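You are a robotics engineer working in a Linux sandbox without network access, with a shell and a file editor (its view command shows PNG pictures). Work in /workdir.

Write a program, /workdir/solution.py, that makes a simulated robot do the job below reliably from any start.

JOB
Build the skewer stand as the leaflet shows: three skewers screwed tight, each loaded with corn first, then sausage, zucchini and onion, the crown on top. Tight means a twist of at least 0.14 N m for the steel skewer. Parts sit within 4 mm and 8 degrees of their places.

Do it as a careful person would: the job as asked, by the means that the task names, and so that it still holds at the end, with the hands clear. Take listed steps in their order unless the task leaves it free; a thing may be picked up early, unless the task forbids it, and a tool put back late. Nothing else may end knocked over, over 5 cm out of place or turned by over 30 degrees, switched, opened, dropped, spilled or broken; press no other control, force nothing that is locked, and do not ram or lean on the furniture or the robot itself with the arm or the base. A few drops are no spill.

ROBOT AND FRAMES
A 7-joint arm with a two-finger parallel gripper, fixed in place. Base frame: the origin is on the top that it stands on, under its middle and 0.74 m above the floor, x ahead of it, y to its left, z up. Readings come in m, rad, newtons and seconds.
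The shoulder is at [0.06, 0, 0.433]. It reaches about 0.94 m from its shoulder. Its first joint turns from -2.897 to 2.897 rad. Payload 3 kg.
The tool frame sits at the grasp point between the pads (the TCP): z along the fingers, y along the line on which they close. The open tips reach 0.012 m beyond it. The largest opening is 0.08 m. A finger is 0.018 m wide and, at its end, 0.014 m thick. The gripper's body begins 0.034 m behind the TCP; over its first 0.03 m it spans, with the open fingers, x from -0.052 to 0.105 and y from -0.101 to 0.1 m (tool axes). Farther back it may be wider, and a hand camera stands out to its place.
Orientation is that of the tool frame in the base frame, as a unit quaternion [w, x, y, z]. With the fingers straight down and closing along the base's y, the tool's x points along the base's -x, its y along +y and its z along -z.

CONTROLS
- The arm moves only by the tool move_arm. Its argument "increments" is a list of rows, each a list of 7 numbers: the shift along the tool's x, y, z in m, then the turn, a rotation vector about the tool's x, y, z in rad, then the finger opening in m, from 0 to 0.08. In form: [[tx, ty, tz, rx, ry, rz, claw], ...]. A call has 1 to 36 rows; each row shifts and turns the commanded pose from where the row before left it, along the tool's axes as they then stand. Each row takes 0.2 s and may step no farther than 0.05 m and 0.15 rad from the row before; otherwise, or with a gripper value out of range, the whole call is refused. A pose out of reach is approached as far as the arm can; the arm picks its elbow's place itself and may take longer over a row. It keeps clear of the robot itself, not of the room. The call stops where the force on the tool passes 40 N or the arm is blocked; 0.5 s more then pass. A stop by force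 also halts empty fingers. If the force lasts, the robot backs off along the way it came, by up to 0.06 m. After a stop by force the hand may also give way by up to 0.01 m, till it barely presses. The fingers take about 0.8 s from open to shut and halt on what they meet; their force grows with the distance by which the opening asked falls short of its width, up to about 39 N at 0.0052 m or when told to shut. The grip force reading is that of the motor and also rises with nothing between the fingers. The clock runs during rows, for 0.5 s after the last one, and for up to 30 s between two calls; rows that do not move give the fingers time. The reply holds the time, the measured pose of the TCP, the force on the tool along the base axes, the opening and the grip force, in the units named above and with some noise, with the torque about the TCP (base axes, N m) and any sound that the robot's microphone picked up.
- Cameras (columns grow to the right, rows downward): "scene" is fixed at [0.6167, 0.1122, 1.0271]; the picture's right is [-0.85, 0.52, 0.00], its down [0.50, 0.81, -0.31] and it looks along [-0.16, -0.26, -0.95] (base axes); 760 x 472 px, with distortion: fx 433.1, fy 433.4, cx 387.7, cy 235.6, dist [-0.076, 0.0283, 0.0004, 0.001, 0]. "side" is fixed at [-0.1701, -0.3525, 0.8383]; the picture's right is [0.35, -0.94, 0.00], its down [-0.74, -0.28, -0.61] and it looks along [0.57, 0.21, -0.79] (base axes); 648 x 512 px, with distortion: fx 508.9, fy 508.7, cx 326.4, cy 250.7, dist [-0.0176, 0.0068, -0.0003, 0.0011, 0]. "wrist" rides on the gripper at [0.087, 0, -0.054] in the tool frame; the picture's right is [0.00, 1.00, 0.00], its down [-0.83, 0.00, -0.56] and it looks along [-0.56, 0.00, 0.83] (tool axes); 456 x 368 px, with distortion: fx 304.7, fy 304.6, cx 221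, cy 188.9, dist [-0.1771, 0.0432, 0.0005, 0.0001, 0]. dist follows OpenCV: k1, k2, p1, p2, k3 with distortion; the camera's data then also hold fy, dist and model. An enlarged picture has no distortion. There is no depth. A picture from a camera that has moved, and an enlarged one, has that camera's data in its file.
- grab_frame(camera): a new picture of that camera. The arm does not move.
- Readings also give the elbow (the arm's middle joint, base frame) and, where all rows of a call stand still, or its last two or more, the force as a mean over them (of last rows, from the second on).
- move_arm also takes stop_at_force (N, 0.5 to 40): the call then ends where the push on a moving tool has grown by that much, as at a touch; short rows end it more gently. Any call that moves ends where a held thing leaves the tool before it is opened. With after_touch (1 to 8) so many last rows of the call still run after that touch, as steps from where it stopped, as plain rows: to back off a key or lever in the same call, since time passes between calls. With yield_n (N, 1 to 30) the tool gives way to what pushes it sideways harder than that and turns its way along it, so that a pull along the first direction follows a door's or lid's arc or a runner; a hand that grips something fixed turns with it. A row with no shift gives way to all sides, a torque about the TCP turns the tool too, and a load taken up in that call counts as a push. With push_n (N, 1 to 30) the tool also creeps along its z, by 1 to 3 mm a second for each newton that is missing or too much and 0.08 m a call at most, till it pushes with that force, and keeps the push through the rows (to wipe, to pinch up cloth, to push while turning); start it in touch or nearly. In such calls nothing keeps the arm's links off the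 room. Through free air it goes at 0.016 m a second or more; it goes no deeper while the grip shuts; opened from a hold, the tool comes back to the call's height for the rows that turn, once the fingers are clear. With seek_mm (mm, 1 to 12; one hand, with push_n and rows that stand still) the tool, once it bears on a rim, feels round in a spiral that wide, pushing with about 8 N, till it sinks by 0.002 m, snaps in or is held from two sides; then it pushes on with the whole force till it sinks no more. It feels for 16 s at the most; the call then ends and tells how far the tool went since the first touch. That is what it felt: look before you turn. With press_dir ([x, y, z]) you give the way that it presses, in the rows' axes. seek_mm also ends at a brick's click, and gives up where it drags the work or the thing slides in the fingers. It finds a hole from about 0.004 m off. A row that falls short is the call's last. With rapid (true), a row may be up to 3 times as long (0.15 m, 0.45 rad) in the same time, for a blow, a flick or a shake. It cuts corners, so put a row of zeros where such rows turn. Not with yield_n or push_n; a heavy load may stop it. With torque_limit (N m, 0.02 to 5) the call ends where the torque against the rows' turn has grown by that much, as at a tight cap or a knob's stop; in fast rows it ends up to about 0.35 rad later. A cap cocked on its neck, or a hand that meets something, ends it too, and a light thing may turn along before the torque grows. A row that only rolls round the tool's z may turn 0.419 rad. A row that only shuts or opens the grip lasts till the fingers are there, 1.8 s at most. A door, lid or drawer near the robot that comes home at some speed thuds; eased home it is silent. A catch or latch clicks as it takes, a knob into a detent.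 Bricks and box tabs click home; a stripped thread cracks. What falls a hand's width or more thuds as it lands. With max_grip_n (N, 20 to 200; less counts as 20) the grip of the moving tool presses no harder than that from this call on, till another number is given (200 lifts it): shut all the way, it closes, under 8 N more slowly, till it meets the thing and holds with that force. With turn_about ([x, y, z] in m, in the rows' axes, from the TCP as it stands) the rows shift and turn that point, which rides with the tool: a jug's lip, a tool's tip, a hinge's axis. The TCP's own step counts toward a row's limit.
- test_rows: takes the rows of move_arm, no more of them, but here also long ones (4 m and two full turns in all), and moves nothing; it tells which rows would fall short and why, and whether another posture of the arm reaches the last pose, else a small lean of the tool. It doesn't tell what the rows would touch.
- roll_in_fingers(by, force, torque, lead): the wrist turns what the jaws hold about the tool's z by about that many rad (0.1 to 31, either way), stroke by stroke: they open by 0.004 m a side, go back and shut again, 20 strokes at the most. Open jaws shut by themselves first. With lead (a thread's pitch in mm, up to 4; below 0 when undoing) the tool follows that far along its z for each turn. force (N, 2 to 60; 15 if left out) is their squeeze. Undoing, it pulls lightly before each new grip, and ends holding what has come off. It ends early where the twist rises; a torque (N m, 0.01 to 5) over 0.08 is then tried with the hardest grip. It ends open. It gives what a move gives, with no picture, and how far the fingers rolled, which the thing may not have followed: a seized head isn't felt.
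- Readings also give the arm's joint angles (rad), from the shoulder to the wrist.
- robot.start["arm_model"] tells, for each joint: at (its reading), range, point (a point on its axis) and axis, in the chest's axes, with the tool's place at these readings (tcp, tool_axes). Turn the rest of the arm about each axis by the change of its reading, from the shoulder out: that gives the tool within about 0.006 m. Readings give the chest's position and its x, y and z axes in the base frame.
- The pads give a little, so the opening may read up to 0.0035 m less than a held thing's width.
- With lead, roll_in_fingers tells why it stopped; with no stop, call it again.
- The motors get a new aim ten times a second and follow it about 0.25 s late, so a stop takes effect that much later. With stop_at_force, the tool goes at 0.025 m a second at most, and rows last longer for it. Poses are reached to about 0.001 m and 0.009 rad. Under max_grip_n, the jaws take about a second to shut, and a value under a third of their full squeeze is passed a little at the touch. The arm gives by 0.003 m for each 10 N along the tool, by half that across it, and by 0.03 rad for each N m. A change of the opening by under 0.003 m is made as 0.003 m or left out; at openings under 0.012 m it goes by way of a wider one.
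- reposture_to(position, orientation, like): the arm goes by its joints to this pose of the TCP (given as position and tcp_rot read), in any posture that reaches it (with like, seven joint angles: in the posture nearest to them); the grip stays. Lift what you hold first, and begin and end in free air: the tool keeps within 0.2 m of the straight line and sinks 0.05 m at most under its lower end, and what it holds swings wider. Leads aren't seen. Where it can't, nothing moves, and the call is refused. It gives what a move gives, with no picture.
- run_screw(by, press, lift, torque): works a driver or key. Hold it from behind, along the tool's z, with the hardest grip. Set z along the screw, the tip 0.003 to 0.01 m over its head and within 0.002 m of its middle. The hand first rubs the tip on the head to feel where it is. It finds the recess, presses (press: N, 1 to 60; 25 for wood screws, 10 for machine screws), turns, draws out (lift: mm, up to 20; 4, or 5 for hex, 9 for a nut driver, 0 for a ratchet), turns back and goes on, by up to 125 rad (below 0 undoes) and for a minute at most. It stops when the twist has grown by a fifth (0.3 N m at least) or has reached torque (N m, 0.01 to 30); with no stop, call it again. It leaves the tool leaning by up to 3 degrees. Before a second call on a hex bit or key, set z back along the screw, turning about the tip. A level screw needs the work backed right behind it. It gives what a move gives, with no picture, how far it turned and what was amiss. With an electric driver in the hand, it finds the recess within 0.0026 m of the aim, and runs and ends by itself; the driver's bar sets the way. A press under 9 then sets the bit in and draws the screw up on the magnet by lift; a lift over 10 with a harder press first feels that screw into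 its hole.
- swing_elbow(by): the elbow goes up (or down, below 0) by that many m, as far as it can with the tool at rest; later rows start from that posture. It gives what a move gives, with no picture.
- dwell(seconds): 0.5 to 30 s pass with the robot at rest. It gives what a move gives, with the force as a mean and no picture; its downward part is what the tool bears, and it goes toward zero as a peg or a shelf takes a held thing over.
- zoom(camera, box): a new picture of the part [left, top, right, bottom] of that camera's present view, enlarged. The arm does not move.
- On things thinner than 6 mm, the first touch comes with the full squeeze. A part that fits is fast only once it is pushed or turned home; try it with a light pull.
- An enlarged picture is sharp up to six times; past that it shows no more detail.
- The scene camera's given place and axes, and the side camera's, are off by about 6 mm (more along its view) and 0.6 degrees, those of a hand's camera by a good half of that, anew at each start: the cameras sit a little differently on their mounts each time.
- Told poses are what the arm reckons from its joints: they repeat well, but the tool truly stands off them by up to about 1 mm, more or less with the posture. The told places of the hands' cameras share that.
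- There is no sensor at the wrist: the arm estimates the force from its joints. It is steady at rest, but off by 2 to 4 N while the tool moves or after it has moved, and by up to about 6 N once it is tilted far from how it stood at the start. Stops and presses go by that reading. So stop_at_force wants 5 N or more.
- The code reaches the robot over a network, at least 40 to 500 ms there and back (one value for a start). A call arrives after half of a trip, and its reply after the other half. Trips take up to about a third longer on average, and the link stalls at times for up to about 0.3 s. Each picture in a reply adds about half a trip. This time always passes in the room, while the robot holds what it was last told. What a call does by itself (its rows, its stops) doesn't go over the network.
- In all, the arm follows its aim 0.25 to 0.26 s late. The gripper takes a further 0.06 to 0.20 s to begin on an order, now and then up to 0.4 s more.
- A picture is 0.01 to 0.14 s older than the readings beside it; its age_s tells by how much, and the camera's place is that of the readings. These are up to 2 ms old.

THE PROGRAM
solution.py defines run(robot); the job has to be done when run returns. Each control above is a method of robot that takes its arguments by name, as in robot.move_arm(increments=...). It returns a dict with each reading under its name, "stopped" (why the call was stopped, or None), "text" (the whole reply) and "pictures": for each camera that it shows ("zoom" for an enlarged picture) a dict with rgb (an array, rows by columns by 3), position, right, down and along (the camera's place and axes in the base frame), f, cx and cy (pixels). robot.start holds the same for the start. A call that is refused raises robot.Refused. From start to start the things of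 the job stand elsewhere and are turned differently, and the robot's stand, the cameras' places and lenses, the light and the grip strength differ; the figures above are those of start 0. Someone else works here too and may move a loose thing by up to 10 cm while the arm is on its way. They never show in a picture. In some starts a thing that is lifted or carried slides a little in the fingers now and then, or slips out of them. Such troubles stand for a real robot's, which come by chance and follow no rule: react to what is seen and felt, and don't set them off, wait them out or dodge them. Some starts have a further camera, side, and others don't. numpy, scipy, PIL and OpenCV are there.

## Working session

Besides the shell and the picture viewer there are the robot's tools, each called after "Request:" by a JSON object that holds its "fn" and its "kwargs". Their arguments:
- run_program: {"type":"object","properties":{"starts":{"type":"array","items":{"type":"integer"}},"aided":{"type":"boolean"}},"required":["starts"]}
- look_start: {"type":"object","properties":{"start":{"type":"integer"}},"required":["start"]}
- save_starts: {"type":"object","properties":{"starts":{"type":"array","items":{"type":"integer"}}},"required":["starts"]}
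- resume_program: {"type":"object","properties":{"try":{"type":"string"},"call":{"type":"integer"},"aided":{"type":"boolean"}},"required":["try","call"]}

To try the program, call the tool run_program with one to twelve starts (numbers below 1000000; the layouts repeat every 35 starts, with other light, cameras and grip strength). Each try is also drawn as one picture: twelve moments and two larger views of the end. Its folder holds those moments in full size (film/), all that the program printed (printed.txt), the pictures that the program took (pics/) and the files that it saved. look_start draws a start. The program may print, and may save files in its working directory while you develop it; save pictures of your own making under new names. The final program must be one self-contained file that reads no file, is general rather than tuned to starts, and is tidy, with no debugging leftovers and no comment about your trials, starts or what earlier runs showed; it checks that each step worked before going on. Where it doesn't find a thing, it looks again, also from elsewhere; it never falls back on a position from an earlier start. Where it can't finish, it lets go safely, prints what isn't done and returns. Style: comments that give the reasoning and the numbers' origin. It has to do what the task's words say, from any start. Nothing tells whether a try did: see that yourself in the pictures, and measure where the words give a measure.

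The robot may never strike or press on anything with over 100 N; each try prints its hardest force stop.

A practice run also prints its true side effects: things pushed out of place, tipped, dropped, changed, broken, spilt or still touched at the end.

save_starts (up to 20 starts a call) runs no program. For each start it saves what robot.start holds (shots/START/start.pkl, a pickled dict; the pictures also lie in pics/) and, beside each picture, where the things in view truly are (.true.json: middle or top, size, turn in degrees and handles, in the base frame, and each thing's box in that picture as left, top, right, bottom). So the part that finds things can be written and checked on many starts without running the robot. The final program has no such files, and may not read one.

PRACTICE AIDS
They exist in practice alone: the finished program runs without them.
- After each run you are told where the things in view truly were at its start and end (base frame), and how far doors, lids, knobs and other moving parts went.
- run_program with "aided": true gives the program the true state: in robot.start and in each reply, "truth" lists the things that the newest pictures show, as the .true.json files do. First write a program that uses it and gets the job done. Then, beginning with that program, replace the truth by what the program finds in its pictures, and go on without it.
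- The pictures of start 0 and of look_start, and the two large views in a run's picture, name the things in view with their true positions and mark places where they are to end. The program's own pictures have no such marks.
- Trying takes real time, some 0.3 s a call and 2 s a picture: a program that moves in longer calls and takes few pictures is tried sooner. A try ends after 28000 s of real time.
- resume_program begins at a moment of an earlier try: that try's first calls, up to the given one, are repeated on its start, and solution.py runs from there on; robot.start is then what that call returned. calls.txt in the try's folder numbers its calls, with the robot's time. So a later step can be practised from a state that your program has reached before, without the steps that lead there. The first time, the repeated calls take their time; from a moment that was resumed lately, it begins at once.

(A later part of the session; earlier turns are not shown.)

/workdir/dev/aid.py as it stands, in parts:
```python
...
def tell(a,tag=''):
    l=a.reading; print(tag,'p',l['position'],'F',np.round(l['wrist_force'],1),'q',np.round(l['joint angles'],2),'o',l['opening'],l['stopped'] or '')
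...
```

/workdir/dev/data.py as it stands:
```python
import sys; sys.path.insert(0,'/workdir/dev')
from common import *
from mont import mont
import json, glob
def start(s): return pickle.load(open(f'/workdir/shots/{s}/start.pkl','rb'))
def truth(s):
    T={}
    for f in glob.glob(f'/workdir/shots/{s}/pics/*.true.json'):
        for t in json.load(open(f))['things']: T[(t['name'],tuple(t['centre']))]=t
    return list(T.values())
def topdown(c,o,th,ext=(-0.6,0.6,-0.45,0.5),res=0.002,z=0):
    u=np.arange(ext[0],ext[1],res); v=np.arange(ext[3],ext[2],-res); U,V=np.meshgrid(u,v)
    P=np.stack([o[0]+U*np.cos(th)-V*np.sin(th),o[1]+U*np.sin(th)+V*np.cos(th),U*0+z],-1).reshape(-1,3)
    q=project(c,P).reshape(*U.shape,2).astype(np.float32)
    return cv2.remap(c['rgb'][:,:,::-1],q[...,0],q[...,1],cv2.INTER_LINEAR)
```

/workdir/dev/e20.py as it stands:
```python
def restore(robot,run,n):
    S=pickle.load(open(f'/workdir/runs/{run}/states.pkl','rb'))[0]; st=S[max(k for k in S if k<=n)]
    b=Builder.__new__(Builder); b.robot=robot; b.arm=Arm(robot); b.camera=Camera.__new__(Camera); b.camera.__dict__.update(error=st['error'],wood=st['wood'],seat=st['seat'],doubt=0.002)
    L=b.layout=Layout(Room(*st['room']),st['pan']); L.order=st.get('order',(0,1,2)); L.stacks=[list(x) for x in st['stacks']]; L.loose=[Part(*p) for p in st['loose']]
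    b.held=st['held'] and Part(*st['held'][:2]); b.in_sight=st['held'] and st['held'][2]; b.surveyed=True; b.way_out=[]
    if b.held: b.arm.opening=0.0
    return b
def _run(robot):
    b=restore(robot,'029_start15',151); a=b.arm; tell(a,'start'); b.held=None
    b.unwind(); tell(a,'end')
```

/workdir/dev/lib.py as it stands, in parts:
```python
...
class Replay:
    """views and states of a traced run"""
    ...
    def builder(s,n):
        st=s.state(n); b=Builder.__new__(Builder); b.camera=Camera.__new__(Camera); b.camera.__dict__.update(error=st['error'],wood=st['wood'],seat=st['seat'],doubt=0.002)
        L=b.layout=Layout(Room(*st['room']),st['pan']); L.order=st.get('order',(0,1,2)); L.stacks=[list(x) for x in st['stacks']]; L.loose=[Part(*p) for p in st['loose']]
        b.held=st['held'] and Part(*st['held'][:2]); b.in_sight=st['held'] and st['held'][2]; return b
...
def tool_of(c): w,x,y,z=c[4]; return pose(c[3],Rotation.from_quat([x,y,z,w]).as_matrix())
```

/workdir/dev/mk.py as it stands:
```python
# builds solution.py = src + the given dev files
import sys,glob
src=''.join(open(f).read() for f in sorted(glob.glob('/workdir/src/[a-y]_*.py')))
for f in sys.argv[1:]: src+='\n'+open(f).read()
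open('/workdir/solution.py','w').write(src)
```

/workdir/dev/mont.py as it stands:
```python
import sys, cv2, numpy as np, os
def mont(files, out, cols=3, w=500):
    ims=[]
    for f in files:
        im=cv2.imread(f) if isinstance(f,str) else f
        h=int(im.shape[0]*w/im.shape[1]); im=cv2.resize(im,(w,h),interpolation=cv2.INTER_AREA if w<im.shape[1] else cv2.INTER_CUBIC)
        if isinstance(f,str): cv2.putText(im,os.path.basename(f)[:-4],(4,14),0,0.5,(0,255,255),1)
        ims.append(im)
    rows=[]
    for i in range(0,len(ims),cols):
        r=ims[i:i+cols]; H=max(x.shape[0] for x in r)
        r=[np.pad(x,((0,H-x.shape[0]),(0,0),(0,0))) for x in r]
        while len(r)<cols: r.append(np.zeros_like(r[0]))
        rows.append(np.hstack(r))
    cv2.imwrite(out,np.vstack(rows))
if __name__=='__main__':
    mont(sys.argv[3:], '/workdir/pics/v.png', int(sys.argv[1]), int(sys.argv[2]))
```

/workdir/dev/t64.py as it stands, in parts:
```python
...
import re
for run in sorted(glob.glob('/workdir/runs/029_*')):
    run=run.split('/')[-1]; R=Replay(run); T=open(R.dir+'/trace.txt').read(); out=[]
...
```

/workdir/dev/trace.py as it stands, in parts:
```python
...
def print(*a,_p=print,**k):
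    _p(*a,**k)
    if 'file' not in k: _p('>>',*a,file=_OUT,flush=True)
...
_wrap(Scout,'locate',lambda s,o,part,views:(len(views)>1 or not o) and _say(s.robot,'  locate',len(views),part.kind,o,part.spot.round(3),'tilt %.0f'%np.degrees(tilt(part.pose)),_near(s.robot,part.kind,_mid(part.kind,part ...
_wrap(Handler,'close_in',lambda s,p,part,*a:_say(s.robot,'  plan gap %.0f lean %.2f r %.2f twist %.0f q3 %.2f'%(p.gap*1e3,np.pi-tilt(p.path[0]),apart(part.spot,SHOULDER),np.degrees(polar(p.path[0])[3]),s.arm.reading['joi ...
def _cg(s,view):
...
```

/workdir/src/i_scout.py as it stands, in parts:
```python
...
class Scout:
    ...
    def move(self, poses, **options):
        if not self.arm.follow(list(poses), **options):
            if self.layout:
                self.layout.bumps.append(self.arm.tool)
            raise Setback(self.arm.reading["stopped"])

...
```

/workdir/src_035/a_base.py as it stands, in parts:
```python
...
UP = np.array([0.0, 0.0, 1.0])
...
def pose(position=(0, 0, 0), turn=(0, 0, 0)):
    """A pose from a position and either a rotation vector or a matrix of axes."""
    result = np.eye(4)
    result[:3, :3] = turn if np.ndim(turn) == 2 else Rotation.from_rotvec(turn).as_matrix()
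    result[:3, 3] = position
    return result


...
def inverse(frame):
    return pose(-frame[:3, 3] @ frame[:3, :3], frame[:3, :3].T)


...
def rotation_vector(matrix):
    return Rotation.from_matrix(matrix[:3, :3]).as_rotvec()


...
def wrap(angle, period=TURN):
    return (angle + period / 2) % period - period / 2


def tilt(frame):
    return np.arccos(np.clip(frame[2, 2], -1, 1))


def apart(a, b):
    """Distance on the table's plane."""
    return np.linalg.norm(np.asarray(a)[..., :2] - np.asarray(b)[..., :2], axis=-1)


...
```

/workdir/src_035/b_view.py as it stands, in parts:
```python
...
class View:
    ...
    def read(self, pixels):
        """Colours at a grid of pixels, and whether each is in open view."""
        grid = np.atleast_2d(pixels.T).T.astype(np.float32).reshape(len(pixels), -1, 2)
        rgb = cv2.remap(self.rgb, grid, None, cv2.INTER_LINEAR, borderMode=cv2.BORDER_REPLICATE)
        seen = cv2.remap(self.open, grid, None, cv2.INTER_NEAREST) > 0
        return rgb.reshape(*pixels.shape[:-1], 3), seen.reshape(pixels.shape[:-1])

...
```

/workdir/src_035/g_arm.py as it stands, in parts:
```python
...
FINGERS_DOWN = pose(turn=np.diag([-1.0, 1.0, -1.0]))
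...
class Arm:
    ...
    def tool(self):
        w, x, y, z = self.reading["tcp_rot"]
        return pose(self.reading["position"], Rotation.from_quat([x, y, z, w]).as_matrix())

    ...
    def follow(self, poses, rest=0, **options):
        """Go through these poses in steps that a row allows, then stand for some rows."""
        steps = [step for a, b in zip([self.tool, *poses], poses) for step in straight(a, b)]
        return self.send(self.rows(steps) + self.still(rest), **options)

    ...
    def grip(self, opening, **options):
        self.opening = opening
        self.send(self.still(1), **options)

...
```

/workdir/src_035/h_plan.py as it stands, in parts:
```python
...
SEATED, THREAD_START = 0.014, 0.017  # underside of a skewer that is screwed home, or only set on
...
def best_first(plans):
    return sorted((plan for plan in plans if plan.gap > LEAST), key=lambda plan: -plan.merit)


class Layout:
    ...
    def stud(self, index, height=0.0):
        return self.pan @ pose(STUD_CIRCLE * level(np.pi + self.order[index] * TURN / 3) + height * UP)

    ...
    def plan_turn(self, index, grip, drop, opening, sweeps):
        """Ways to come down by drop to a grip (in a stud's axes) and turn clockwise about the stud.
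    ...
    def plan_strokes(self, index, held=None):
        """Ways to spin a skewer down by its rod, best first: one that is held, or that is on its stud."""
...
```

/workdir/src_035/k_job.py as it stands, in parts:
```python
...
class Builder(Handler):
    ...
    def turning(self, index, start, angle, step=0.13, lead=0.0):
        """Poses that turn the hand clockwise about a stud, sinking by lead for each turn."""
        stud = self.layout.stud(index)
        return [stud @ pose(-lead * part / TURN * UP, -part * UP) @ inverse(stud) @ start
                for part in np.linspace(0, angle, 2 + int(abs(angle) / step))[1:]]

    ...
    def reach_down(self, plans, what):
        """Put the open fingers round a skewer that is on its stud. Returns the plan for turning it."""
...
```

Request:
{"fn": "run_program", "kwargs": {"starts": [16,17,18,20,21,22,23,25], "aided": true}}

```text
start 16: the program ran to its end; ended at 1206 s after 552 calls; force stops 0; side effects: none; picture: runs/036_start16/film.png
truly, at the start (base frame, m): skewer pan middle [0.345, 0.317, 0.013], turned -76.0 degrees; corn wheel middle [0.23, 0.655, 0.023], turned -89.0 degrees; sausage slice middle [0.393, 0.721, 0.013], turned 151.0 degrees; zucchini slice middle [0.286, 0.536, 0.02], turned 97.0 degrees; onion slice middle [0.377, 0.625, 0.021], turned 48.0 degrees; corn wheel middle [0.419, 0.527, 0.023], turned 165.0 degrees; sausage slice middle [0.357, 0.489, 0.022], turned -119.0 degrees; zucchini slice middle [0.16, 0.389, 0.011], turned 92.0 degrees; onion slice middle [0.546, 0.602, 0.012], turned -122.0 degrees; corn wheel middle [0.026, 0.422, 0.014], turned 79.0 degrees; sausage slice middle [0.272, 0.731, 0.013], turned 89.0 degrees; zucchini slice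 middle [0.072, 0.545, 0.011], turned 98.0 degrees; onion slice middle [0.48, 0.717, 0.012], turned 33.0 degrees; skewer crown middle [0.235, 0.105, 0.017], turned -109.0 degrees; steel skewer middle [0.425, 0.173, 0.078], turned -73.0 degrees; steel skewer middle [0.345, 0.05, 0.078], turned -84.0 degrees
truly, at the end (base frame, m): skewer pan middle [0.343, 0.317, 0.013], turned -77.0 degrees; corn wheel middle [0.325, 0.351, 0.046], turned 29.0 degrees; sausage slice middle [0.326, 0.351, 0.073], turned -123.0 degrees; zucchini slice middle [0.326, 0.351, 0.097], turned -123.0 degrees; onion slice middle [0.343, 0.28, 0.12], turned 128.0 degrees; corn wheel middle [0.395, 0.33, 0.046], turned -54.0 degrees; sausage slice middle [0.342, 0.28, 0.073], turned -61.0 degrees; zucchini slice middle [0.395, 0.329, 0.097], turned -150.0 degrees; onion slice middle [0.395, 0.33, 0.12], turned 117.0 degrees; corn wheel middle [0.342, 0.28, 0.046], turned 84.0 degrees; sausage slice middle [0.395, 0.329, 0.073], turned 174.0 degrees; zucchini slice middle [0.342, 0.28, 0.097], turned -46.0 degrees; onion slice middle [0.325, 0.351, 0.12], turned 93.0 degrees; skewer crown middle [0.365, 0.323, 0.149], turned -77.0 degrees; steel skewer middle [0.326, 0.351, 0.092], turned 158.0 degrees; steel skewer middle [0.342, 0.28, 0.092], turned 6.0 degrees
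Try 1 to put zucchini on skewer 1 failed: the zucchini does not look as it should
The stand is built.

start 17: the program ran to its end; ended at 1073 s after 620 calls; force stops 0; side effects: none; picture: runs/036_start17/film.png
truly, at the start (base frame, m): skewer pan middle [0.473, -0.004, 0.013], turned -126.0 degrees; corn wheel middle [0.792, 0.236, 0.014], turned 39.0 degrees; sausage slice middle [0.402, 0.216, 0.013], turned -137.0 degrees; zucchini slice middle [0.704, 0.305, 0.011], turned -138.0 degrees; onion slice middle [0.863, 0.132, 0.012], turned -110.0 degrees; corn wheel middle [0.628, 0.157, 0.023], turned -158.0 degrees; sausage slice middle [0.686, 0.085, 0.022], turned -21.0 degrees; zucchini slice middle [0.625, 0.377, 0.011], turned 29.0 degrees; onion slice middle [0.692, 0.2, 0.021], turned -19.0 degrees; corn wheel middle [0.331, 0.073, 0.014], turned -79.0 degrees; sausage slice middle [0.634, 0.058, 0.022], turned -47.0 degrees; zucchini slice middle [0.499, 0.35, 0.011], turned -31.0 degrees; onion slice middle [0.84, 0.015, 0.012], turned 154.0 degrees; skewer crown middle [0.32, -0.115, 0.017], turned -140.0 degrees; steel skewer middle [0.44, -0.165, 0.078], turned -156.0 degrees; steel skewer middle [0.365, -0.208, 0.078], turned -109.0 degrees
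truly, at the end (base frame, m): skewer pan middle [0.472, -0.002, 0.013], turned -127.0 degrees; corn wheel middle [0.487, 0.034, 0.046], turned 1.0 degrees; sausage slice middle [0.444, -0.025, 0.073], turned -111.0 degrees; zucchini slice middle [0.486, 0.033, 0.097], turned -34.0 degrees; onion slice middle [0.487, 0.032, 0.12], turned -14.0 degrees; corn wheel middle [0.515, -0.034, 0.046], turned -77.0 degrees; sausage slice middle [0.486, 0.033, 0.073], turned 0.0 degrees; zucchini slice middle [0.515, -0.034, 0.097], turned 127.0 degrees; onion slice middle [0.443, -0.025, 0.12], turned -162.0 degrees; corn wheel middle [0.442, -0.024, 0.046], turned -50.0 degrees; sausage slice middle [0.515, -0.035, 0.073], turned 70.0 degrees; zucchini slice middle [0.442, -0.025, 0.097], turned 171.0 degrees; onion slice middle [0.515, -0.034, 0.12], turned -118.0 degrees; skewer crown middle [0.489, -0.015, 0.149], turned -127.0 degrees; steel skewer middle [0.487, 0.033, 0.092], turned 76.0 degrees; steel skewer middle [0.515, -0.034, 0.092], turned -12.0 degrees
Try 1 to put corn on skewer 3 failed: stopped in row 5: the held thing left the tool; the commanded pose is now the measured one
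Try 1 to put zucchini on skewer 1 failed: the zucchini has slid in the fingers
Try 1 to put onion on skewer 3 failed: stopped in row 6: the held thing left the tool; the commanded pose is now the measured one
Try 2 to put onion on skewer 3 failed: the onion cannot be approached
The stand is built.

start 18: the program ran to its end; ended at 1180 s after 751 calls; force stops 0; side effects: none; picture: runs/036_start18/film.png
truly, at the start (base frame, m): skewer pan middle [0.282, -0.305, 0.013], turned 176.0 degrees; corn wheel middle [0.414, -0.301, 0.023], turned -175.0 degrees; sausage slice middle [0.555, -0.575, 0.013], turned -146.0 degrees; zucchini slice middle [0.67, -0.339, 0.011], turned -65.0 degrees; onion slice middle [0.664, -0.234, 0.012], turned -12.0 degrees; corn wheel middle [0.335, -0.13, 0.014], turned -114.0 degrees; sausage slice middle [0.267, -0.445, 0.013], turned -26.0 degrees; zucchini slice middle [0.412, -0.115, 0.011], turned -5.0 degrees; onion slice middle [0.545, -0.47, 0.021], turned 134.0 degrees; corn wheel middle [0.592, -0.225, 0.023], turned -158.0 degrees; sausage slice middle [0.439, -0.237, 0.022], turned -174.0 degrees; zucchini slice middle [0.332, -0.454, 0.011], turned -174.0 degrees; onion slice middle [0.43, -0.446, 0.021], turned -49.0 degrees; skewer crown middle [0.122, -0.293, 0.017], turned 179.0 degrees; steel skewer middle [0.149, -0.449, 0.078], turned 176.0 degrees; steel skewer middle [0.076, -0.404, 0.078], turned -160.0 degrees
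truly, at the end (base frame, m): skewer pan middle [0.28, -0.304, 0.013], turned 175.0 degrees; corn wheel middle [0.275, -0.357, 0.046], turned 157.0 degrees; sausage slice middle [0.317, -0.297, 0.073], turned -152.0 degrees; zucchini slice middle [0.317, -0.297, 0.097], turned 40.0 degrees; onion slice middle [0.276, -0.357, 0.12], turned 76.0 degrees; corn wheel middle [0.244, -0.292, 0.046], turned -147.0 degrees; sausage slice middle [0.276, -0.357, 0.073], turned -31.0 degrees; zucchini slice middle [0.244, -0.291, 0.097], turned -47.0 degrees; onion slice middle [0.317, -0.297, 0.12], turned 76.0 degrees; corn wheel middle [0.317, -0.297, 0.046], turned 138.0 degrees; sausage slice middle [0.244, -0.291, 0.073], turned -174.0 degrees; zucchini slice middle [0.276, -0.357, 0.097], turned -140.0 degrees; onion slice middle [0.245, -0.291, 0.12], turned -10.0 degrees; skewer crown middle [0.278, -0.326, 0.149], turned 175.0 degrees; steel skewer middle [0.318, -0.297, 0.092], turned 52.0 degrees; steel skewer middle [0.276, -0.357, 0.092], turned 110.0 degrees
Try 1 to screw on skewer 1 failed: stopped in row 4: the held thing left the tool; the commanded pose is now the measured one
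Try 1 to tighten skewer 1 failed: the skewer does not feel tight
Try 1 to screw on skewer 2 failed: stopped in row 2: the force on the tool changed by as much as was asked; the commanded pose now lies on the row's line, as far along as the tool got
Try 1 to put the crown on failed: the crown does not look as it should
Try 2 to put the crown on failed: the crown does not look as it should
Try 3 to put the crown on failed: the crown does not go on
The stand is built.

start 20: the program ran to its end; ended at 1018 s after 535 calls; force stops 0; side effects: none; picture: runs/036_start20/film.png
truly, at the start (base frame, m): skewer pan middle [0.259, -0.301, 0.013], turned 176.0 degrees; corn wheel middle [0.578, -0.539, 0.014], turned -153.0 degrees; sausage slice middle [0.511, -0.021, 0.013], turned -25.0 degrees; zucchini slice middle [0.668, -0.264, 0.011], turned -122.0 degrees; onion slice middle [0.653, -0.455, 0.012], turned -50.0 degrees; corn wheel middle [0.608, -0.08, 0.014], turned -99.0 degrees; sausage slice middle [0.667, -0.166, 0.013], turned 5.0 degrees; zucchini slice middle [0.327, -0.101, 0.011], turned -44.0 degrees; onion slice middle [0.426, -0.297, 0.021], turned -96.0 degrees; corn wheel middle [0.426, -0.38, 0.023], turned -166.0 degrees; sausage slice middle [0.254, -0.138, 0.013], turned 161.0 degrees; zucchini slice middle [0.424, -0.047, 0.011], turned 68.0 degrees; onion slice middle [0.52, -0.232, 0.021], turned -159.0 degrees; skewer crown middle [0.065, -0.23, 0.017], turned -169.0 degrees; steel skewer middle [0.114, -0.368, 0.078], turned 176.0 degrees; steel skewer middle [0.066, -0.38, 0.078], turned -176.0 degrees
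truly, at the end (base frame, m): skewer pan middle [0.26, -0.302, 0.013], turned 175.0 degrees; corn wheel middle [0.297, -0.295, 0.046], turned 97.0 degrees; sausage slice middle [0.224, -0.29, 0.073], turned -35.0 degrees; zucchini slice middle [0.296, -0.295, 0.097], turned -34.0 degrees; onion slice middle [0.296, -0.296, 0.12], turned -25.0 degrees; corn wheel middle [0.255, -0.355, 0.046], turned 23.0 degrees; sausage slice middle [0.256, -0.355, 0.073], turned 104.0 degrees; zucchini slice middle [0.224, -0.29, 0.097], turned -72.0 degrees; onion slice middle [0.224, -0.29, 0.12], turned -110.0 degrees; corn wheel middle [0.223, -0.29, 0.046], turned -117.0 degrees; sausage slice middle [0.297, -0.296, 0.073], turned 127.0 degrees; zucchini slice middle [0.255, -0.356, 0.097], turned -169.0 degrees; onion slice middle [0.255, -0.356, 0.12], turned -36.0 degrees; skewer crown middle [0.267, -0.309, 0.149], turned -65.0 degrees; steel skewer middle [0.255, -0.356, 0.092], turned -123.0 degrees; steel skewer middle [0.297, -0.296, 0.092], turned -23.0 degrees
Try 1 to put sausage on skewer 1 failed: the sausage does not look as it should
Try 1 to put sausage on skewer 2 failed: the sausage is not where it was
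The stand is built.

start 21: the program ran to its end; ended at 924 s after 513 calls; force stops 0; side effects: none; picture: runs/036_start21/film.png
truly, at the start (base frame, m): skewer pan middle [0.315, -0.322, 0.013], turned -176.0 degrees; corn wheel middle [0.545, -0.309, 0.023], turned -85.0 degrees; sausage slice middle [0.39, -0.461, 0.013], turned -17.0 degrees; zucchini slice middle [0.476, -0.358, 0.02], turned -23.0 degrees; onion slice middle [0.722, -0.372, 0.012], turned -56.0 degrees; corn wheel middle [0.597, -0.222, 0.023], turned 107.0 degrees; sausage slice middle [0.471, -0.431, 0.022], turned 169.0 degrees; zucchini slice middle [0.279, -0.133, 0.011], turned -68.0 degrees; onion slice middle [0.611, -0.486, 0.019], turned -63.0 degrees; corn wheel middle [0.466, -0.258, 0.023], turned 161.0 degrees; sausage slice middle [0.72, -0.503, 0.013], turned -27.0 degrees; zucchini slice middle [0.493, -0.124, 0.011], turned 32.0 degrees; onion slice middle [0.717, -0.28, 0.012], turned 36.0 degrees; skewer crown middle [0.11, -0.305, 0.017], turned 146.0 degrees; steel skewer middle [0.251, -0.461, 0.078], turned 175.0 degrees; steel skewer middle [0.186, -0.421, 0.078], turned 146.0 degrees
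truly, at the end (base frame, m): skewer pan middle [0.316, -0.319, 0.013], turned -175.0 degrees; corn wheel middle [0.32, -0.373, 0.046], turned 3.0 degrees; sausage slice middle [0.279, -0.313, 0.073], turned 64.0 degrees; zucchini slice middle [0.351, -0.306, 0.097], turned 109.0 degrees; onion slice middle [0.351, -0.307, 0.12], turned -21.0 degrees; corn wheel middle [0.351, -0.306, 0.046], turned -113.0 degrees; sausage slice middle [0.321, -0.373, 0.073], turned -24.0 degrees; zucchini slice middle [0.279, -0.313, 0.097], turned -123.0 degrees; onion slice middle [0.321, -0.372, 0.12], turned 140.0 degrees; corn wheel middle [0.279, -0.313, 0.046], turned 166.0 degrees; sausage slice middle [0.351, -0.307, 0.073], turned -105.0 degrees; zucchini slice middle [0.321, -0.373, 0.097], turned 150.0 degrees; onion slice middle [0.279, -0.313, 0.12], turned 11.0 degrees; skewer crown middle [0.318, -0.341, 0.149], turned -174.0 degrees; steel skewer middle [0.351, -0.307, 0.092], turned -113.0 degrees; steel skewer middle [0.279, -0.313, 0.092], turned -119.0 degrees
pull sausage [-0.0592  0.0099  0.    ]
The stand is built.

start 22: the program ran to its end; ended at 1045 s after 501 calls; force stops 0; side effects: none; picture: runs/036_start22/film.png
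truly, at the start (base frame, m): skewer pan middle [0.439, 0.007, 0.013], turned -130.0 degrees; corn wheel middle [0.478, 0.404, 0.014], turned -122.0 degrees; sausage slice middle [0.694, 0.21, 0.022], turned 169.0 degrees; zucchini slice middle [0.401, 0.254, 0.011], turned 136.0 degrees; onion slice middle [0.614, 0.398, 0.012], turned 101.0 degrees; corn wheel middle [0.725, 0.281, 0.014], turned 176.0 degrees; sausage slice middle [0.707, 0.055, 0.022], turned -175.0 degrees; zucchini slice middle [0.601, -0.041, 0.011], turned 72.0 degrees; onion slice middle [0.8, 0.214, 0.012], turned -116.0 degrees; corn wheel middle [0.322, 0.171, 0.014], turned -138.0 degrees; sausage slice middle [0.59, 0.284, 0.022], turned -170.0 degrees; zucchini slice middle [0.671, 0.108, 0.02], turned -34.0 degrees; onion slice middle [0.801, 0.093, 0.017], turned 59.0 degrees; skewer crown middle [0.299, -0.091, 0.017], turned -153.0 degrees; steel skewer middle [0.463, -0.164, 0.078], turned -151.0 degrees; steel skewer middle [0.371, -0.219, 0.078], turned -162.0 degrees
truly, at the end (base frame, m): skewer pan middle [0.437, 0.003, 0.013], turned -133.0 degrees; corn wheel middle [0.478, 0.404, 0.014], turned -122.0 degrees; sausage slice middle [0.694, 0.21, 0.022], turned 169.0 degrees; zucchini slice middle [0.401, 0.254, 0.011], turned 136.0 degrees; onion slice middle [0.614, 0.398, 0.012], turned 101.0 degrees; corn wheel middle [0.725, 0.281, 0.014], turned 176.0 degrees; sausage slice middle [0.707, 0.055, 0.022], turned -175.0 degrees; zucchini slice middle [0.601, -0.041, 0.011], turned 72.0 degrees; onion slice middle [0.8, 0.214, 0.012], turned -116.0 degrees; corn wheel middle [0.322, 0.171, 0.014], turned -138.0 degrees; sausage slice middle [0.59, 0.284, 0.022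], turned -170.0 degrees; zucchini slice middle [0.671, 0.108, 0.02], turned -34.0 degrees; onion slice middle [0.801, 0.093, 0.017], turned 59.0 degrees; skewer crown middle [0.299, -0.091, 0.017], turned -153.0 degrees; steel skewer middle [0.463, -0.164, 0.078], turned -151.0 degrees; steel skewer middle [0.476, -0.034, 0.092], turned -83.0 degrees
Try 1 to tighten skewer 2 failed: the skewer does not feel tight
Try 2 to tighten skewer 2 failed: the skewer does not feel tight
Try 3 to tighten skewer 2 failed: the skewer does not feel tight
Try 4 to tighten skewer 2 failed: the skewer does not feel tight
Try 5 to tighten skewer 2 failed: the skewer does not feel tight
Try 6 to tighten skewer 2 failed: the skewer does not feel tight
Try 7 to tighten skewer 2 failed: the skewer does not feel tight
Try 8 to tighten skewer 2 failed: the skewer does not feel tight
Not done: tighten skewer 2, screw on skewer 3, tighten skewer 3, put corn on skewer 1, put corn on skewer 2, put corn on skewer 3, put sausage on skewer 1, put sausage on skewer 2, put sausage on skewer 3, put zucchini on skewer 1, put zucchini on skewer 2, put zucchini on skewer 3, put onion on skewer 1, put onion on skewer 2, put onion on skewer 3, put the crown on.

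start 23: the program ran to its end; ended at 1091 s after 522 calls; force stops 0; side effects: none; picture: runs/036_start23/film.png
truly, at the start (base frame, m): skewer pan middle [0.27, -0.331, 0.013], turned 176.0 degrees; corn wheel middle [0.577, -0.319, 0.023], turned 67.0 degrees; sausage slice middle [0.508, -0.091, 0.013], turned -159.0 degrees; zucchini slice middle [0.355, -0.122, 0.011], turned -177.0 degrees; onion slice middle [0.435, -0.383, 0.021], turned -88.0 degrees; corn wheel middle [0.23, -0.135, 0.014], turned 140.0 degrees; sausage slice middle [0.448, -0.232, 0.022], turned 28.0 degrees; zucchini slice middle [0.594, -0.403, 0.02], turned 133.0 degrees; onion slice middle [0.503, -0.396, 0.021], turned -89.0 degrees; corn wheel middle [0.666, -0.231, 0.014], turned 152.0 degrees; sausage slice middle [0.677, -0.496, 0.013], turned -161.0 degrees; zucchini slice middle [0.427, -0.09, 0.011], turned 19.0 degrees; onion slice middle [0.569, -0.536, 0.012], turned 75.0 degrees; skewer crown middle [0.098, -0.21, 0.017], turned -155.0 degrees; steel skewer middle [0.118, -0.377, 0.078], turned -142.0 degrees; steel skewer middle [0.064, -0.368, 0.078], turned 163.0 degrees
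truly, at the end (base frame, m): skewer pan middle [0.273, -0.33, 0.013], turned 174.0 degrees; corn wheel middle [0.268, -0.383, 0.046], turned -133.0 degrees; sausage slice middle [0.238, -0.316, 0.073], turned -157.0 degrees; zucchini slice middle [0.238, -0.316, 0.097], turned 117.0 degrees; onion slice middle [0.238, -0.316, 0.12], turned -71.0 degrees; corn wheel middle [0.238, -0.316, 0.046], turned 142.0 degrees; sausage slice middle [0.268, -0.383, 0.073], turned 151.0 degrees; zucchini slice middle [0.31, -0.324, 0.097], turned 44.0 degrees; onion slice middle [0.268, -0.384, 0.12], turned 71.0 degrees; corn wheel middle [0.311, -0.323, 0.046], turned 85.0 degrees; sausage slice middle [0.311, -0.324, 0.073], turned -45.0 degrees; zucchini slice middle [0.268, -0.383, 0.097], turned 141.0 degrees; onion slice middle [0.311, -0.324, 0.12], turned 55.0 degrees; skewer crown middle [0.282, -0.336, 0.149], turned -65.0 degrees; steel skewer middle [0.31, -0.324, 0.092], turned 10.0 degrees; steel skewer middle [0.268, -0.383, 0.092], turned -99.0 degrees
The stand is built.

start 25: the program ran to its end; ended at 1205 s after 555 calls; force stops 0; side effects: none; picture: runs/036_start25/film.png
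truly, at the start (base frame, m): skewer pan middle [0.277, 0.306, 0.013], turned -95.0 degrees; corn wheel middle [0.111, 0.573, 0.014], turned 106.0 degrees; sausage slice middle [0.417, 0.715, 0.013], turned 159.0 degrees; zucchini slice middle [0.586, 0.602, 0.011], turned 144.0 degrees; onion slice middle [0.505, 0.707, 0.012], turned -83.0 degrees; corn wheel middle [0.225, 0.555, 0.023], turned -50.0 degrees; sausage slice middle [0.271, 0.741, 0.013], turned 156.0 degrees; zucchini slice middle [0.099, 0.364, 0.011], turned 145.0 degrees; onion slice middle [0.447, 0.602, 0.021], turned -4.0 degrees; corn wheel middle [0.225, 0.482, 0.023], turned -10.0 degrees; sausage slice middle [0.211, 0.651, 0.022], turned -163.0 degrees; zucchini slice middle [0.298, 0.48, 0.02], turned 7.0 degrees; onion slice middle [0.408, 0.48, 0.021], turned 54.0 degrees; skewer crown middle [0.319, 0.126, 0.017], turned -54.0 degrees; steel skewer middle [0.456, 0.277, 0.078], turned -93.0 degrees; steel skewer middle [0.423, 0.103, 0.078], turned -88.0 degrees
truly, at the end (base frame, m): skewer pan middle [0.278, 0.306, 0.013], turned -97.0 degrees; corn wheel middle [0.332, 0.3, 0.046], turned -117.0 degrees; sausage slice middle [0.274, 0.343, 0.073], turned -81.0 degrees; zucchini slice middle [0.273, 0.344, 0.097], turned -158.0 degrees; onion slice middle [0.274, 0.343, 0.12], turned 157.0 degrees; corn wheel middle [0.273, 0.344, 0.046], turned -29.0 degrees; sausage slice middle [0.331, 0.3, 0.073], turned -134.0 degrees; zucchini slice middle [0.264, 0.271, 0.097], turned 92.0 degrees; onion slice middle [0.331, 0.299, 0.12], turned 153.0 degrees; corn wheel middle [0.265, 0.271, 0.046], turned -85.0 degrees; sausage slice middle [0.264, 0.27, 0.073], turned -148.0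 degrees; zucchini slice middle [0.331, 0.299, 0.097], turned 149.0 degrees; onion slice middle [0.265, 0.27, 0.12], turned 85.0 degrees; skewer crown middle [0.301, 0.303, 0.149], turned -97.0 degrees; steel skewer middle [0.274, 0.343, 0.092], turned 79.0 degrees; steel skewer middle [0.332, 0.299, 0.092], turned -7.0 degrees
Try 1 to put corn on skewer 3 failed: the corn does not look as it should
Try 2 to put corn on skewer 3 failed: the corn is not where it was
pull zucchini [-0.0599 -0.0042  0.    ]
The stand is built.
```

```bash
cd /workdir; for s in 16 17 18 20 21 22 23 25; do echo "== $s: $(grep -h 'twist [-0-9]*\.[0-9]* 0\|  skewer \[' runs/036_start$s/trace.txt | awk '/twist/{printf "%s ",$3} /skewer/{printf "| %s%s ",$3,$4}')"; done; sed -n '/SCREW_ON 1/,$p' runs/036_start22/trace.txt | cut -c1-150 | head -40
```

```text
== 16: | [(0.092,17.0, 0.22 0.32 0.23 0.26 | [(0.092,6.0, | [] 0.10 0.26 0.30 0.14 | [] | [(0.092,179.0, 0.16 0.41 0.41 0.28 | [(0.092,158.0, 
== 17: | [] 0.26 0.38 0.27 0.12 | [] | [(0.092,11.0, 0.41 0.20 0.22 0.34 | [(0.092,-12.0, | [(0.092,97.0, 0.17 0.01 0.29 0.27 | [(0.092,76.0, 
== 18: | [] 0.21 0.13 0.07 0.05 0.21 0.22 0.22 0.12 | [] | [(0.092,130.0, 0.12 0.36 0.26 0.15 | [(0.092,110.0, | [(0.092,64.0, 0.14 0.31 0.26 0.19 | [(0.092,52.0, 
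== 20: | [] 0.21 0.49 0.33 0.32 | [] | [(0.092,-103.0, 0.21 0.49 0.60 0.39 | [(0.092,-122.0, | [(0.092,-4.0, 0.28 0.15 0.20 0.12 | [(0.092,-23.0, 
== 21: | [(0.092,-98.0, 0.38 0.21 0.32 0.28 | [(0.092,-120.0, | [] 0.25 0.26 0.35 0.27 | [] | [(0.092,-91.0, 0.16 0.14 0.18 0.12 | [(0.092,-113.0, 
== 22: | [] 0.09 0.08 0.15 0.20 | [] | [(0.092,-69.0, 0.12 0.07 0.18 0.13 0.01 0.11 0.02 0.03 0.03 0.03 0.07 0.12 0.05 0.12 0.10 0.07 0.04 0.05 0.04 0.08 0.11 0.10 -0.01 0.07 -0.11 -0.05 0.07 0.11 0.08 -0.03 0.05 0.09 
== 23: | [] 0.28 0.37 0.37 0.09 | [] | [(0.092,-79.0, 0.33 0.36 0.41 0.51 | [(0.092,-98.0, | [(0.092,29.0, 0.30 0.09 0.17 0.13 | [(0.092,10.0, 
== 25: | [] 0.49 0.29 0.40 0.49 | [] | [(0.092,11.0, 0.12 0.36 0.52 0.36 | [(0.092,-6.0, | [(0.092,96.0, 0.14 0.29 0.34 0.46 | [(0.092,79.0, 
127/297 SCREW_ON 1
132/304   locate 2 skewer True [ 0.37  -0.219  0.   ] tilt 0 true-est [ 0.7 -0.   0. ] tilt 0
132/304   plan gap 30 lean 0.15 r 0.38 twist 13 q3 -0.22
139/317   held o 0.0056 ref-est [-0.  -0.3 -0. ] now-ref [ 0.2 -0.1  0. ] 0.0 deg s0.85 true-est [ 0.9 -0.1  0.2] tilt 0
144/325   ! stopped in row 13: touch z 0.1534 F [-1.7, -0.2, -0.1]
144/325   sink off [0.  0.1] -> [-0.  -0.3] z 0.0172
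156/421   skewer [(0.092, -69.0, 0)]
156/421 TIGHTEN 1
164/434   follow_pan [ 0.1 -0.5] -0.62 deg true-est [ 0.3 -0.6  0. ] tilt 0
171/455   twist 0.12 0.028
175/462   twist 0.07 0.028
179/469   twist 0.18 0.0284
183/476   twist 0.13 0.028
192/492   follow_pan [-0.  -0.4] -0.29 deg true-est [ 0.3 -0.3  0. ] tilt 0
>> Try 1 to tighten skewer 2 failed: the skewer does not feel tight
200/503   follow_pan [-0.3 -0.1] -0.02 deg true-est [ 0.6 -0.2  0. ] tilt 0
200/503 TIGHTEN 1
208/515   follow_pan [-0.   0.1] 0.09 deg true-est [ 0.6 -0.3  0. ] tilt 0
215/534   twist 0.01 0.028
219/541   twist 0.11 0.028
223/547   twist 0.02 0.028
227/554   twist 0.03 0.028
236/570   follow_pan [-0.  -0.1] -0.15 deg true-est [ 0.6 -0.3  0. ] tilt 0
>> Try 2 to tighten skewer 2 failed: the skewer does not feel tight
244/581   follow_pan [-0.1 -0.1] -0.03 deg true-est [ 0.7 -0.1  0. ] tilt 0
244/581 TIGHTEN 1
252/593   follow_pan [0. 0.] -0.04 deg true-est [ 0.7 -0.2  0. ] tilt 0
259/612   twist 0.03 0.028
263/619   twist 0.03 0.028
267/626   twist 0.07 0.0284
271/633   twist 0.12 0.028
280/648   follow_pan [ 0.1 -0.1] 0.02 deg true-est [ 0.6 -0.1  0. ] tilt 0
>> Try 3 to tighten skewer 2 failed: the skewer does not feel tight
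288/660   follow_pan [-0.  0.] 0.03 deg true-est [ 0.6 -0.1  0. ] tilt 0
288/660 TIGHTEN 1
296/672   follow_pan [-0.1 -0. ] -0.12 deg true-est [ 0.7 -0.1  0. ] tilt 0
303/691   twist 0.05 0.028
307/698   twist 0.12 0.0284
311/705   twist 0.10 0.0284
315/711   twist 0.07 0.0284
```

```bash
cd /workdir/dev && cat > t65.py <<'E'
from lib import *
import re
for run in sys.argv[1:]:
    R=Replay(run); T=open(R.dir+'/trace.txt').read(); C={c[0]:c for c in R.calls}
    print(run)
    for m in list(re.finditer(r'(\d+)/\d+   twist',T))[:16]:
        n=int(m.group(1)); b,l,a=C[n-3],C[n-2],C[n-1]
        print(n,'Tz %.2f %.2f %.2f'%(b[7][2],l[7][2],a[7][2]),'dT',np.subtract(l[7],a[7]).round(2),'dF',np.subtract(l[6],a[6]).round(1),'dFb',np.subtract(l[6],b[6]).round(1),'z',l[3][2],'q',np.round(l[5],2),'turn %.1f'%np.degrees(rotation_vector(tool_of(l)@inverse(tool_of(b)))[2]))
E
OMP_NUM_THREADS=1 python3 t65.py 036_start22 036_start20; grep -h "grip_force" /workdir/runs/036_start22/printed.txt | head -3
```

```text
036_start22
106 Tz -0.23 -0.14 -0.24 dT [0.28 0.03 0.1 ] dF [ 0.1 -1.4 -0.2] dFb [-0.3 -2.4 -1. ] z 0.0311 q [-0.09  0.69  0.06  2.33 -0.26  0.7   0.23] turn -14.6
110 Tz -0.18 -0.13 -0.23 dT [0.36 0.07 0.1 ] dF [2.8 1.2 0.3] dFb [ 4.9 -0.6  0.8] z 0.031 q [-0.08  0.69  0.06  2.34 -0.26  0.69  0.22] turn -14.5
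114 Tz -0.28 -0.10 -0.23 dT [ 0.39 -0.01  0.13] dF [ 1.9 -3.1  0.2] dFb [ 1.  -1.1 -0.2] z 0.0316 q [-0.08  0.69  0.06  2.34 -0.25  0.68  0.22] turn -14.8
118 Tz -0.09 0.00 -0.30 dT [0.18 0.05 0.3 ] dF [3.4 3.2 0.5] dFb [3.5 1.  0.6] z 0.0311 q [-0.07  0.69  0.05  2.34 -0.25  0.69  0.22] turn -14.8
171 Tz -0.28 -0.16 -0.28 dT [ 0.3  -0.12  0.12] dF [2.4 3.1 0. ] dFb [1.2 1.9 0.6] z 0.0311 q [-0.12  0.77  0.    2.11  0.16  0.82  0.29] turn -14.5
175 Tz -0.20 -0.23 -0.40 dT [ 0.22 -0.03  0.17] dF [ 3.6 -0.3  1.8] dFb [ 5.1 -0.5  1.4] z 0.0325 q [-0.11  0.77  0.    2.1   0.16  0.83  0.3 ] turn -14.9
179 Tz -0.49 -0.26 -0.39 dT [ 0.36 -0.21  0.13] dF [ 3.3  3.7 -3.2] dFb [ 1.3  0.7 -2.5] z 0.0306 q [-0.12  0.77  0.    2.1   0.17  0.82  0.29] turn -14.9
183 Tz -0.23 -0.10 -0.23 dT [ 0.2  -0.11  0.13] dF [5.7 1.1 0. ] dFb [ 3.4 -0.4 -0.8] z 0.0325 q [-0.11  0.77 -0.    2.1   0.16  0.83  0.3 ] turn -15.0
215 Tz -0.25 -0.31 -0.38 dT [ 0.26 -0.1   0.07] dF [ 3.1  2.8 -0.2] dFb [3.1 0.2 0.6] z 0.0311 q [-0.13  0.77  0.02  2.1   0.14  0.82  0.3 ] turn -15.2
219 Tz -0.17 -0.08 -0.21 dT [ 0.27 -0.1   0.13] dF [ 2.8 -0.4  0.5] dFb [ 1.8  0.5 -0.4] z 0.031 q [-0.13  0.77  0.02  2.1   0.14  0.82  0.3 ] turn -15.0
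223 Tz -0.15 -0.21 -0.31 dT [ 0.25 -0.12  0.1 ] dF [1.8 1.5 0.1] dFb [ 1.6 -2.2  0.2] z 0.0308 q [-0.13  0.77  0.01  2.1   0.14  0.82  0.3 ] turn -14.9
227 Tz -0.24 -0.25 -0.31 dT [ 0.25 -0.23  0.06] dF [1.5 2.4 0.6] dFb [ 3.6 -0.2  1.8] z 0.0311 q [-0.13  0.77  0.02  2.1   0.14  0.83  0.3 ] turn -14.6
259 Tz -0.13 -0.06 -0.04 dT [ 0.38 -0.22 -0.02] dF [2.1 2.  0.1] dFb [ 2.5  1.6 -1.4] z 0.0321 q [-0.17  0.77  0.05  2.1   0.1   0.83  0.33] turn -14.4
263 Tz -0.12 -0.17 -0.28 dT [ 0.16 -0.1   0.11] dF [4.  0.2 1.1] dFb [ 6.2 -1.   0.8] z 0.0321 q [-0.17  0.77  0.05  2.1   0.11  0.83  0.34] turn -14.6
267 Tz -0.21 -0.21 -0.34 dT [ 0.12 -0.01  0.13] dF [3.2 4.  0. ] dFb [ 2.4 -0.5  0.4] z 0.031 q [-0.17  0.77  0.05  2.1   0.11  0.82  0.33] turn -14.5
271 Tz -0.35 -0.19 -0.28 dT [ 0.19 -0.06  0.09] dF [4.7 0.4 0.2] dFb [ 4.7 -1.1  0.7] z 0.032 q [-0.16  0.77  0.04  2.1   0.11  0.83  0.34] turn -14.5
036_start20
97 Tz 0.05 0.27 0.08 dT [ 0.08 -0.24  0.19] dF [-1.9  0.2  0.7] dFb [-0.7  0.3  1.6] z 0.0313 q [-0.8   0.68 -0.17  2.4  -0.02  0.62  0.  ] turn -14.7
101 Tz -0.11 0.43 -0.02 dT [ 0.28 -0.3   0.45] dF [ 1.1 -4.5  0. ] dFb [ 3.6 -2.2 -2.2] z 0.0315 q [-0.79  0.68 -0.17  2.4  -0.02  0.62 -0.  ] turn -14.3
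105 Tz -0.06 0.29 -0.03 dT [ 0.39 -0.16  0.32] dF [ 0.9 -1.7  0.9] dFb [ 0.2 -2.3  0.3] z 0.0315 q [-0.78  0.68 -0.18  2.39 -0.02  0.63 -0.  ] turn -14.2
109 Tz 0.06 0.39 0.09 dT [ 0.4  -0.03  0.3 ] dF [ 0.9 -5.4 -0.5] dFb [-0.2 -5.5 -0.5] z 0.0316 q [-0.78  0.68 -0.18  2.39 -0.01  0.63 -0.  ] turn -14.7
157 Tz 0.26 0.35 0.02 dT [ 0.24 -0.28  0.33] dF [-0.4 -2.5  1.2] dFb [-2.9 -3.2  0.6] z 0.0313 q [-0.69  0.81 -0.36  2.12  0.5   0.89 -0.  ] turn -14.8
161 Tz 0.05 0.54 0.06 dT [ 0.26 -0.31  0.48] dF [ 0.2 -1.6  3.5] dFb [ 1.3 -2.1  3.4] z 0.0316 q [-0.69  0.81 -0.36  2.13  0.5   0.89 -0.01] turn -14.3
165 Tz 0.08 0.66 0.04 dT [ 0.04 -0.31  0.62] dF [ 0.8 -2.   1.1] dFb [ 2.1 -3.4  0.3] z 0.0316 q [-0.69  0.81 -0.36  2.12  0.49  0.89 -0.  ] turn -14.4
169 Tz 0.08 0.47 0.07 dT [ 0.27 -0.3   0.4 ] dF [-3.5 -4.3  0.6] dFb [-1.8 -5.  -0.1] z 0.031 q [-0.69  0.81 -0.36  2.13  0.49  0.88 -0.01] turn -12.9
225 Tz -0.04 0.27 0.03 dT [-0.64 -0.06  0.24] dF [-1.3  9.4  3.1] dFb [-0.1  5.9  3. ] z 0.0312 q [-0.24  0.79 -0.44  2.32  0.13  0.61 -0.79] turn -15.0
229 Tz -0.08 0.13 0.04 dT [-0.17 -0.1   0.09] dF [-2.8 11.6  3.2] dFb [-1.8  0.7 -0.4] z 0.0317 q [-0.23  0.79 -0.45  2.31  0.11  0.62 -0.77] turn -13.9
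233 Tz 0.03 0.21 -0.01 dT [-0.33 -0.06  0.22] dF [-2.5 13.5  3.9] dFb [ 1.1 -2.1 -0.2] z 0.0312 q [-0.25  0.79 -0.44  2.31  0.11  0.62 -0.78] turn -14.1
237 Tz -0.08 0.04 -0.09 dT [-0.44 -0.24  0.13] dF [-0.2  8.1  1.3] dFb [ 4.  -2.4  1.5] z 0.0315 q [-0.25  0.78 -0.43  2.31  0.1   0.61 -0.77] turn -14.2
```

```bash
cd /workdir/dev && cat > t66.py <<'E'
from lib import *
import re
for d in sorted(glob.glob('/workdir/runs/029_*')+glob.glob('/workdir/runs/036_*')):
    run=d.split('/')[-1]; R=Replay(run); T=open(R.dir+'/trace.txt').read()
    looks=[c for c in R.calls if c[10]]
    g=None
    for i in range(3):
        try: a=T.index('TIGHTEN %d'%i)
        except ValueError: continue
        nt=int(re.findall(r'(\d+)/\d+ TIGHTEN %d'%i,T)[0]); sk=re.findall(r'(\d+)/\d+   sink off.* z 0.01[5-9]',T[:a])
        n0=int(sk[-1]); b=R.builder(nt+9); stud=b.layout.stud(i)[:3,3]
        tw=[(int(x),float(y)) for x,y in re.findall(r'(\d+)/\d+   twist (\S+)',T[a:])][:4]
        def yaw(c,tol=0.012):
            s=[t for t in c[10] if t['name']=='steel skewer' and apart(t['centre'],stud)<tol]; p=[t for t in c[10] if t['name']=='skewer pan']
            return (s[0]['yaw']-p[0]['yaw'],s[0]['centre'][2]) if s and p else None
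        y0=[yaw(c) for c in looks if c[0]<=n0 and c[0]>n0-8 and yaw(c)]
        y1=[yaw(c) for c in looks if nt<=c[0]<tw[0][0]-4 and yaw(c)]
        y2=[yaw(c) for c in looks if c[0]>tw[-1][0] and yaw(c)]
        if not(y0 and y1 and y2): print(run,i,'--',np.mean([t[1] for t in tw]).round(2)); continue
        C={c[0]:c for c in R.calls}
        print(run,i,'rod %4.0f foot %4.0f last %4.0f'%tuple(np.degrees(wrap(np.radians(y0[-1][0]-y))) for y in (y1[-1][0],y2[0][0],y2[-1][0])),'felt %.2f'%np.mean([t[1] for t in tw]),'lean %.2f'%(np.pi-tilt(tool_of(C[n0]))),'z0 %.4f'%float(re.findall(r'sink off.* z (\S+)',T[:a])[-1]))
E
OMP_NUM_THREADS=1 python3 t66.py
```

```text
029_start1 0 rod  -18 foot    0 last    0 felt 0.17 lean 0.01 z0 0.0168
029_start1 1 rod  -18 foot    0 last    1 felt 0.40 lean 0.15 z0 0.0173
029_start1 2 -- 0.28
029_start12 0 rod  -22 foot    0 last   -1 felt 0.27 lean 0.15 z0 0.0175
029_start12 1 rod  -23 foot   -6 last   -7 felt 0.27 lean 0.00 z0 0.0171
029_start12 2 -- 0.14
029_start13 0 rod  -20 foot   -2 last   -2 felt 0.15 lean 0.00 z0 0.0168
029_start13 1 rod  -22 foot   -6 last   -1 felt 0.11 lean 0.14 z0 0.0172
029_start13 2 -- 0.25
029_start14 0 -- 0.31
029_start14 1 rod  -18 foot   -3 last   -2 felt 0.27 lean 0.01 z0 0.0172
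029_start14 2 rod  -18 foot    1 last    1 felt 0.27 lean 0.00 z0 0.0170
029_start15 0 rod   -1 foot   16 last   16 felt 0.36 lean 0.30 z0 0.0171
029_start5 0 -- 0.14
029_start5 1 rod  -20 foot    1 last    0 felt 0.24 lean 0.60 z0 0.0169
029_start5 2 rod  -22 foot    0 last    0 felt 0.30 lean 0.15 z0 0.0171
029_start6 0 rod  -17 foot    0 last   -1 felt 0.38 lean 0.00 z0 0.0175
029_start6 1 rod  -17 foot    0 last   -1 felt 0.15 lean 0.01 z0 0.0177
029_start6 2 -- 0.22
029_start9 0 rod   -6 foot    7 last    7 felt 0.18 lean 0.01 z0 0.0172
029_start9 1 -- 0.16
029_start9 2 rod  -21 foot    0 last    0 felt 0.18 lean 0.16 z0 0.0172
036_start16 0 rod  -20 foot  -10 last  -10 felt 0.26 lean 0.30 z0 0.0169
036_start16 1 -- 0.2
036_start16 2 rod  -21 foot    0 last    0 felt 0.32 lean 0.00 z0 0.0172
036_start17 0 -- 0.26
036_start17 1 rod  -23 foot    0 last    1 felt 0.29 lean 0.15 z0 0.0172
036_start17 2 rod  -22 foot    0 last    0 felt 0.18 lean 0.00 z0 0.0173
036_start18 0 -- 0.12
036_start18 1 rod  -22 foot   -2 last   -2 felt 0.22 lean 0.00 z0 0.0172
036_start18 2 rod  -22 foot   -9 last  -10 felt 0.22 lean 0.00 z0 0.0172
036_start20 0 -- 0.34
036_start20 1 rod   -2 foot   17 last   17 felt 0.42 lean 0.00 z0 0.0174
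036_start20 2 rod  -18 foot    0 last    0 felt 0.19 lean 0.14 z0 0.0171
036_start21 0 rod  -22 foot    0 last    0 felt 0.30 lean 0.00 z0 0.0173
036_start21 1 -- 0.28
036_start21 2 rod   -7 foot   15 last   15 felt 0.15 lean 0.01 z0 0.0169
036_start22 0 -- 0.13
036_start22 1 rod  -22 foot  -12 last  -10 felt 0.12 lean 0.15 z0 0.0172
036_start23 0 -- 0.28
036_start23 1 rod  -20 foot    0 last    0 felt 0.40 lean 0.14 z0 0.0169
036_start23 2 rod  -18 foot    0 last    0 felt 0.17 lean 0.01 z0 0.0172
036_start25 0 -- 0.42
036_start25 1 rod  -16 foot    1 last    1 felt 0.34 lean 0.15 z0 0.0169
036_start25 2 rod  -15 foot    1 last    1 felt 0.31 lean 0.00 z0 0.0171
```

```bash
cd /workdir && grep -n "^15[3-9] \|^16[0-9] " runs/036_start22/calls.txt | head -20; python3 - <<'E'
s=open('/workdir/dev/e20.py').read()
s=s[:s.index('def _run')]+'''def yaw(b,i):
    T=b.robot.grab_frame(camera='side' if 'side' in b.robot.start['pictures'] else 'scene')['truth']+b.robot.grab_frame(camera='wrist')['truth']
    return [t['yaw'] for t in T if t['name']=='steel skewer' and apart(t['centre'],b.layout.stud(i)[:3,3])<0.02][:1],[t['yaw'] for t in T if t['name']=='skewer pan'][:1]
def _run(robot):
    b=restore(robot,'036_start22',164); a=b.arm; tell(a,'start'); i=1
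    plans=b.layout.plan_strokes(i); plans=[p for p in plans if tilt(p.path[0])>np.pi-0.05]
    if not plans:
        plans=best_first(b.layout.plan_turn(i,pose((THREAD_START+0.136)*UP)@FINGERS_DOWN,0.06,0.02,[8]))
    plan=b.reach_down(plans,'rod'); start=a.tool; print('lean',np.pi-tilt(start),yaw(b,i))
    tz=lambda:a.reading['wrist_torque'][2]
    for lim in (None,None,None,0.04,0.06,0.08,0.1,0.12,0.14,0.17,0.2):
        out=[]
        for closed in (0,1):
            P=b.turning(i,start,0.6,0.03); b.move(P[:5]); 
            if closed: a.grip(0.0,max_grip_n=200); g=a.reading['grip_force']
            t0=tz(); y0=a.tool
            a.follow(P[5:],**({'torque_limit':lim} if lim else {})); t1=tz(); st=a.reading['stopped']; d=rotation_vector(a.tool@inverse(y0))[2]
            a.grip(0.02); t2=tz(); b.move([start]); out.append('%.2f %.2f %.2f turned %.2f %s'%(t0,t1,t2,d,'STOP' if st else ''))
        print(lim,*out,g,sep=' | ')
    print(yaw(b,i))
'''
open('/workdir/dev/e20.py','w').write(s)
E
python3 dev/mk.py dev/trace.py dev/aid.py dev/e20.py
```

```text
153:153 402.4 s move_arm
154:154 411.3 s move_arm
155:155 420.0 s move_arm
156:156 421.2 s move_arm
157:157 424.1 s move_arm
158:158 425.6 s move_arm
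159:159 425.9 s grab_frame
160:160 427.1 s move_arm
161:161 430.8 s move_arm
162:162 432.3 s move_arm
163:163 432.7 s grab_frame
164:164 433.8 s move_arm
165:165 434.4 s test_rows
166:166 440.2 s move_arm
167:167 448.7 s move_arm
168:168 450.0 s move_arm
169:169 452.7 s move_arm
```

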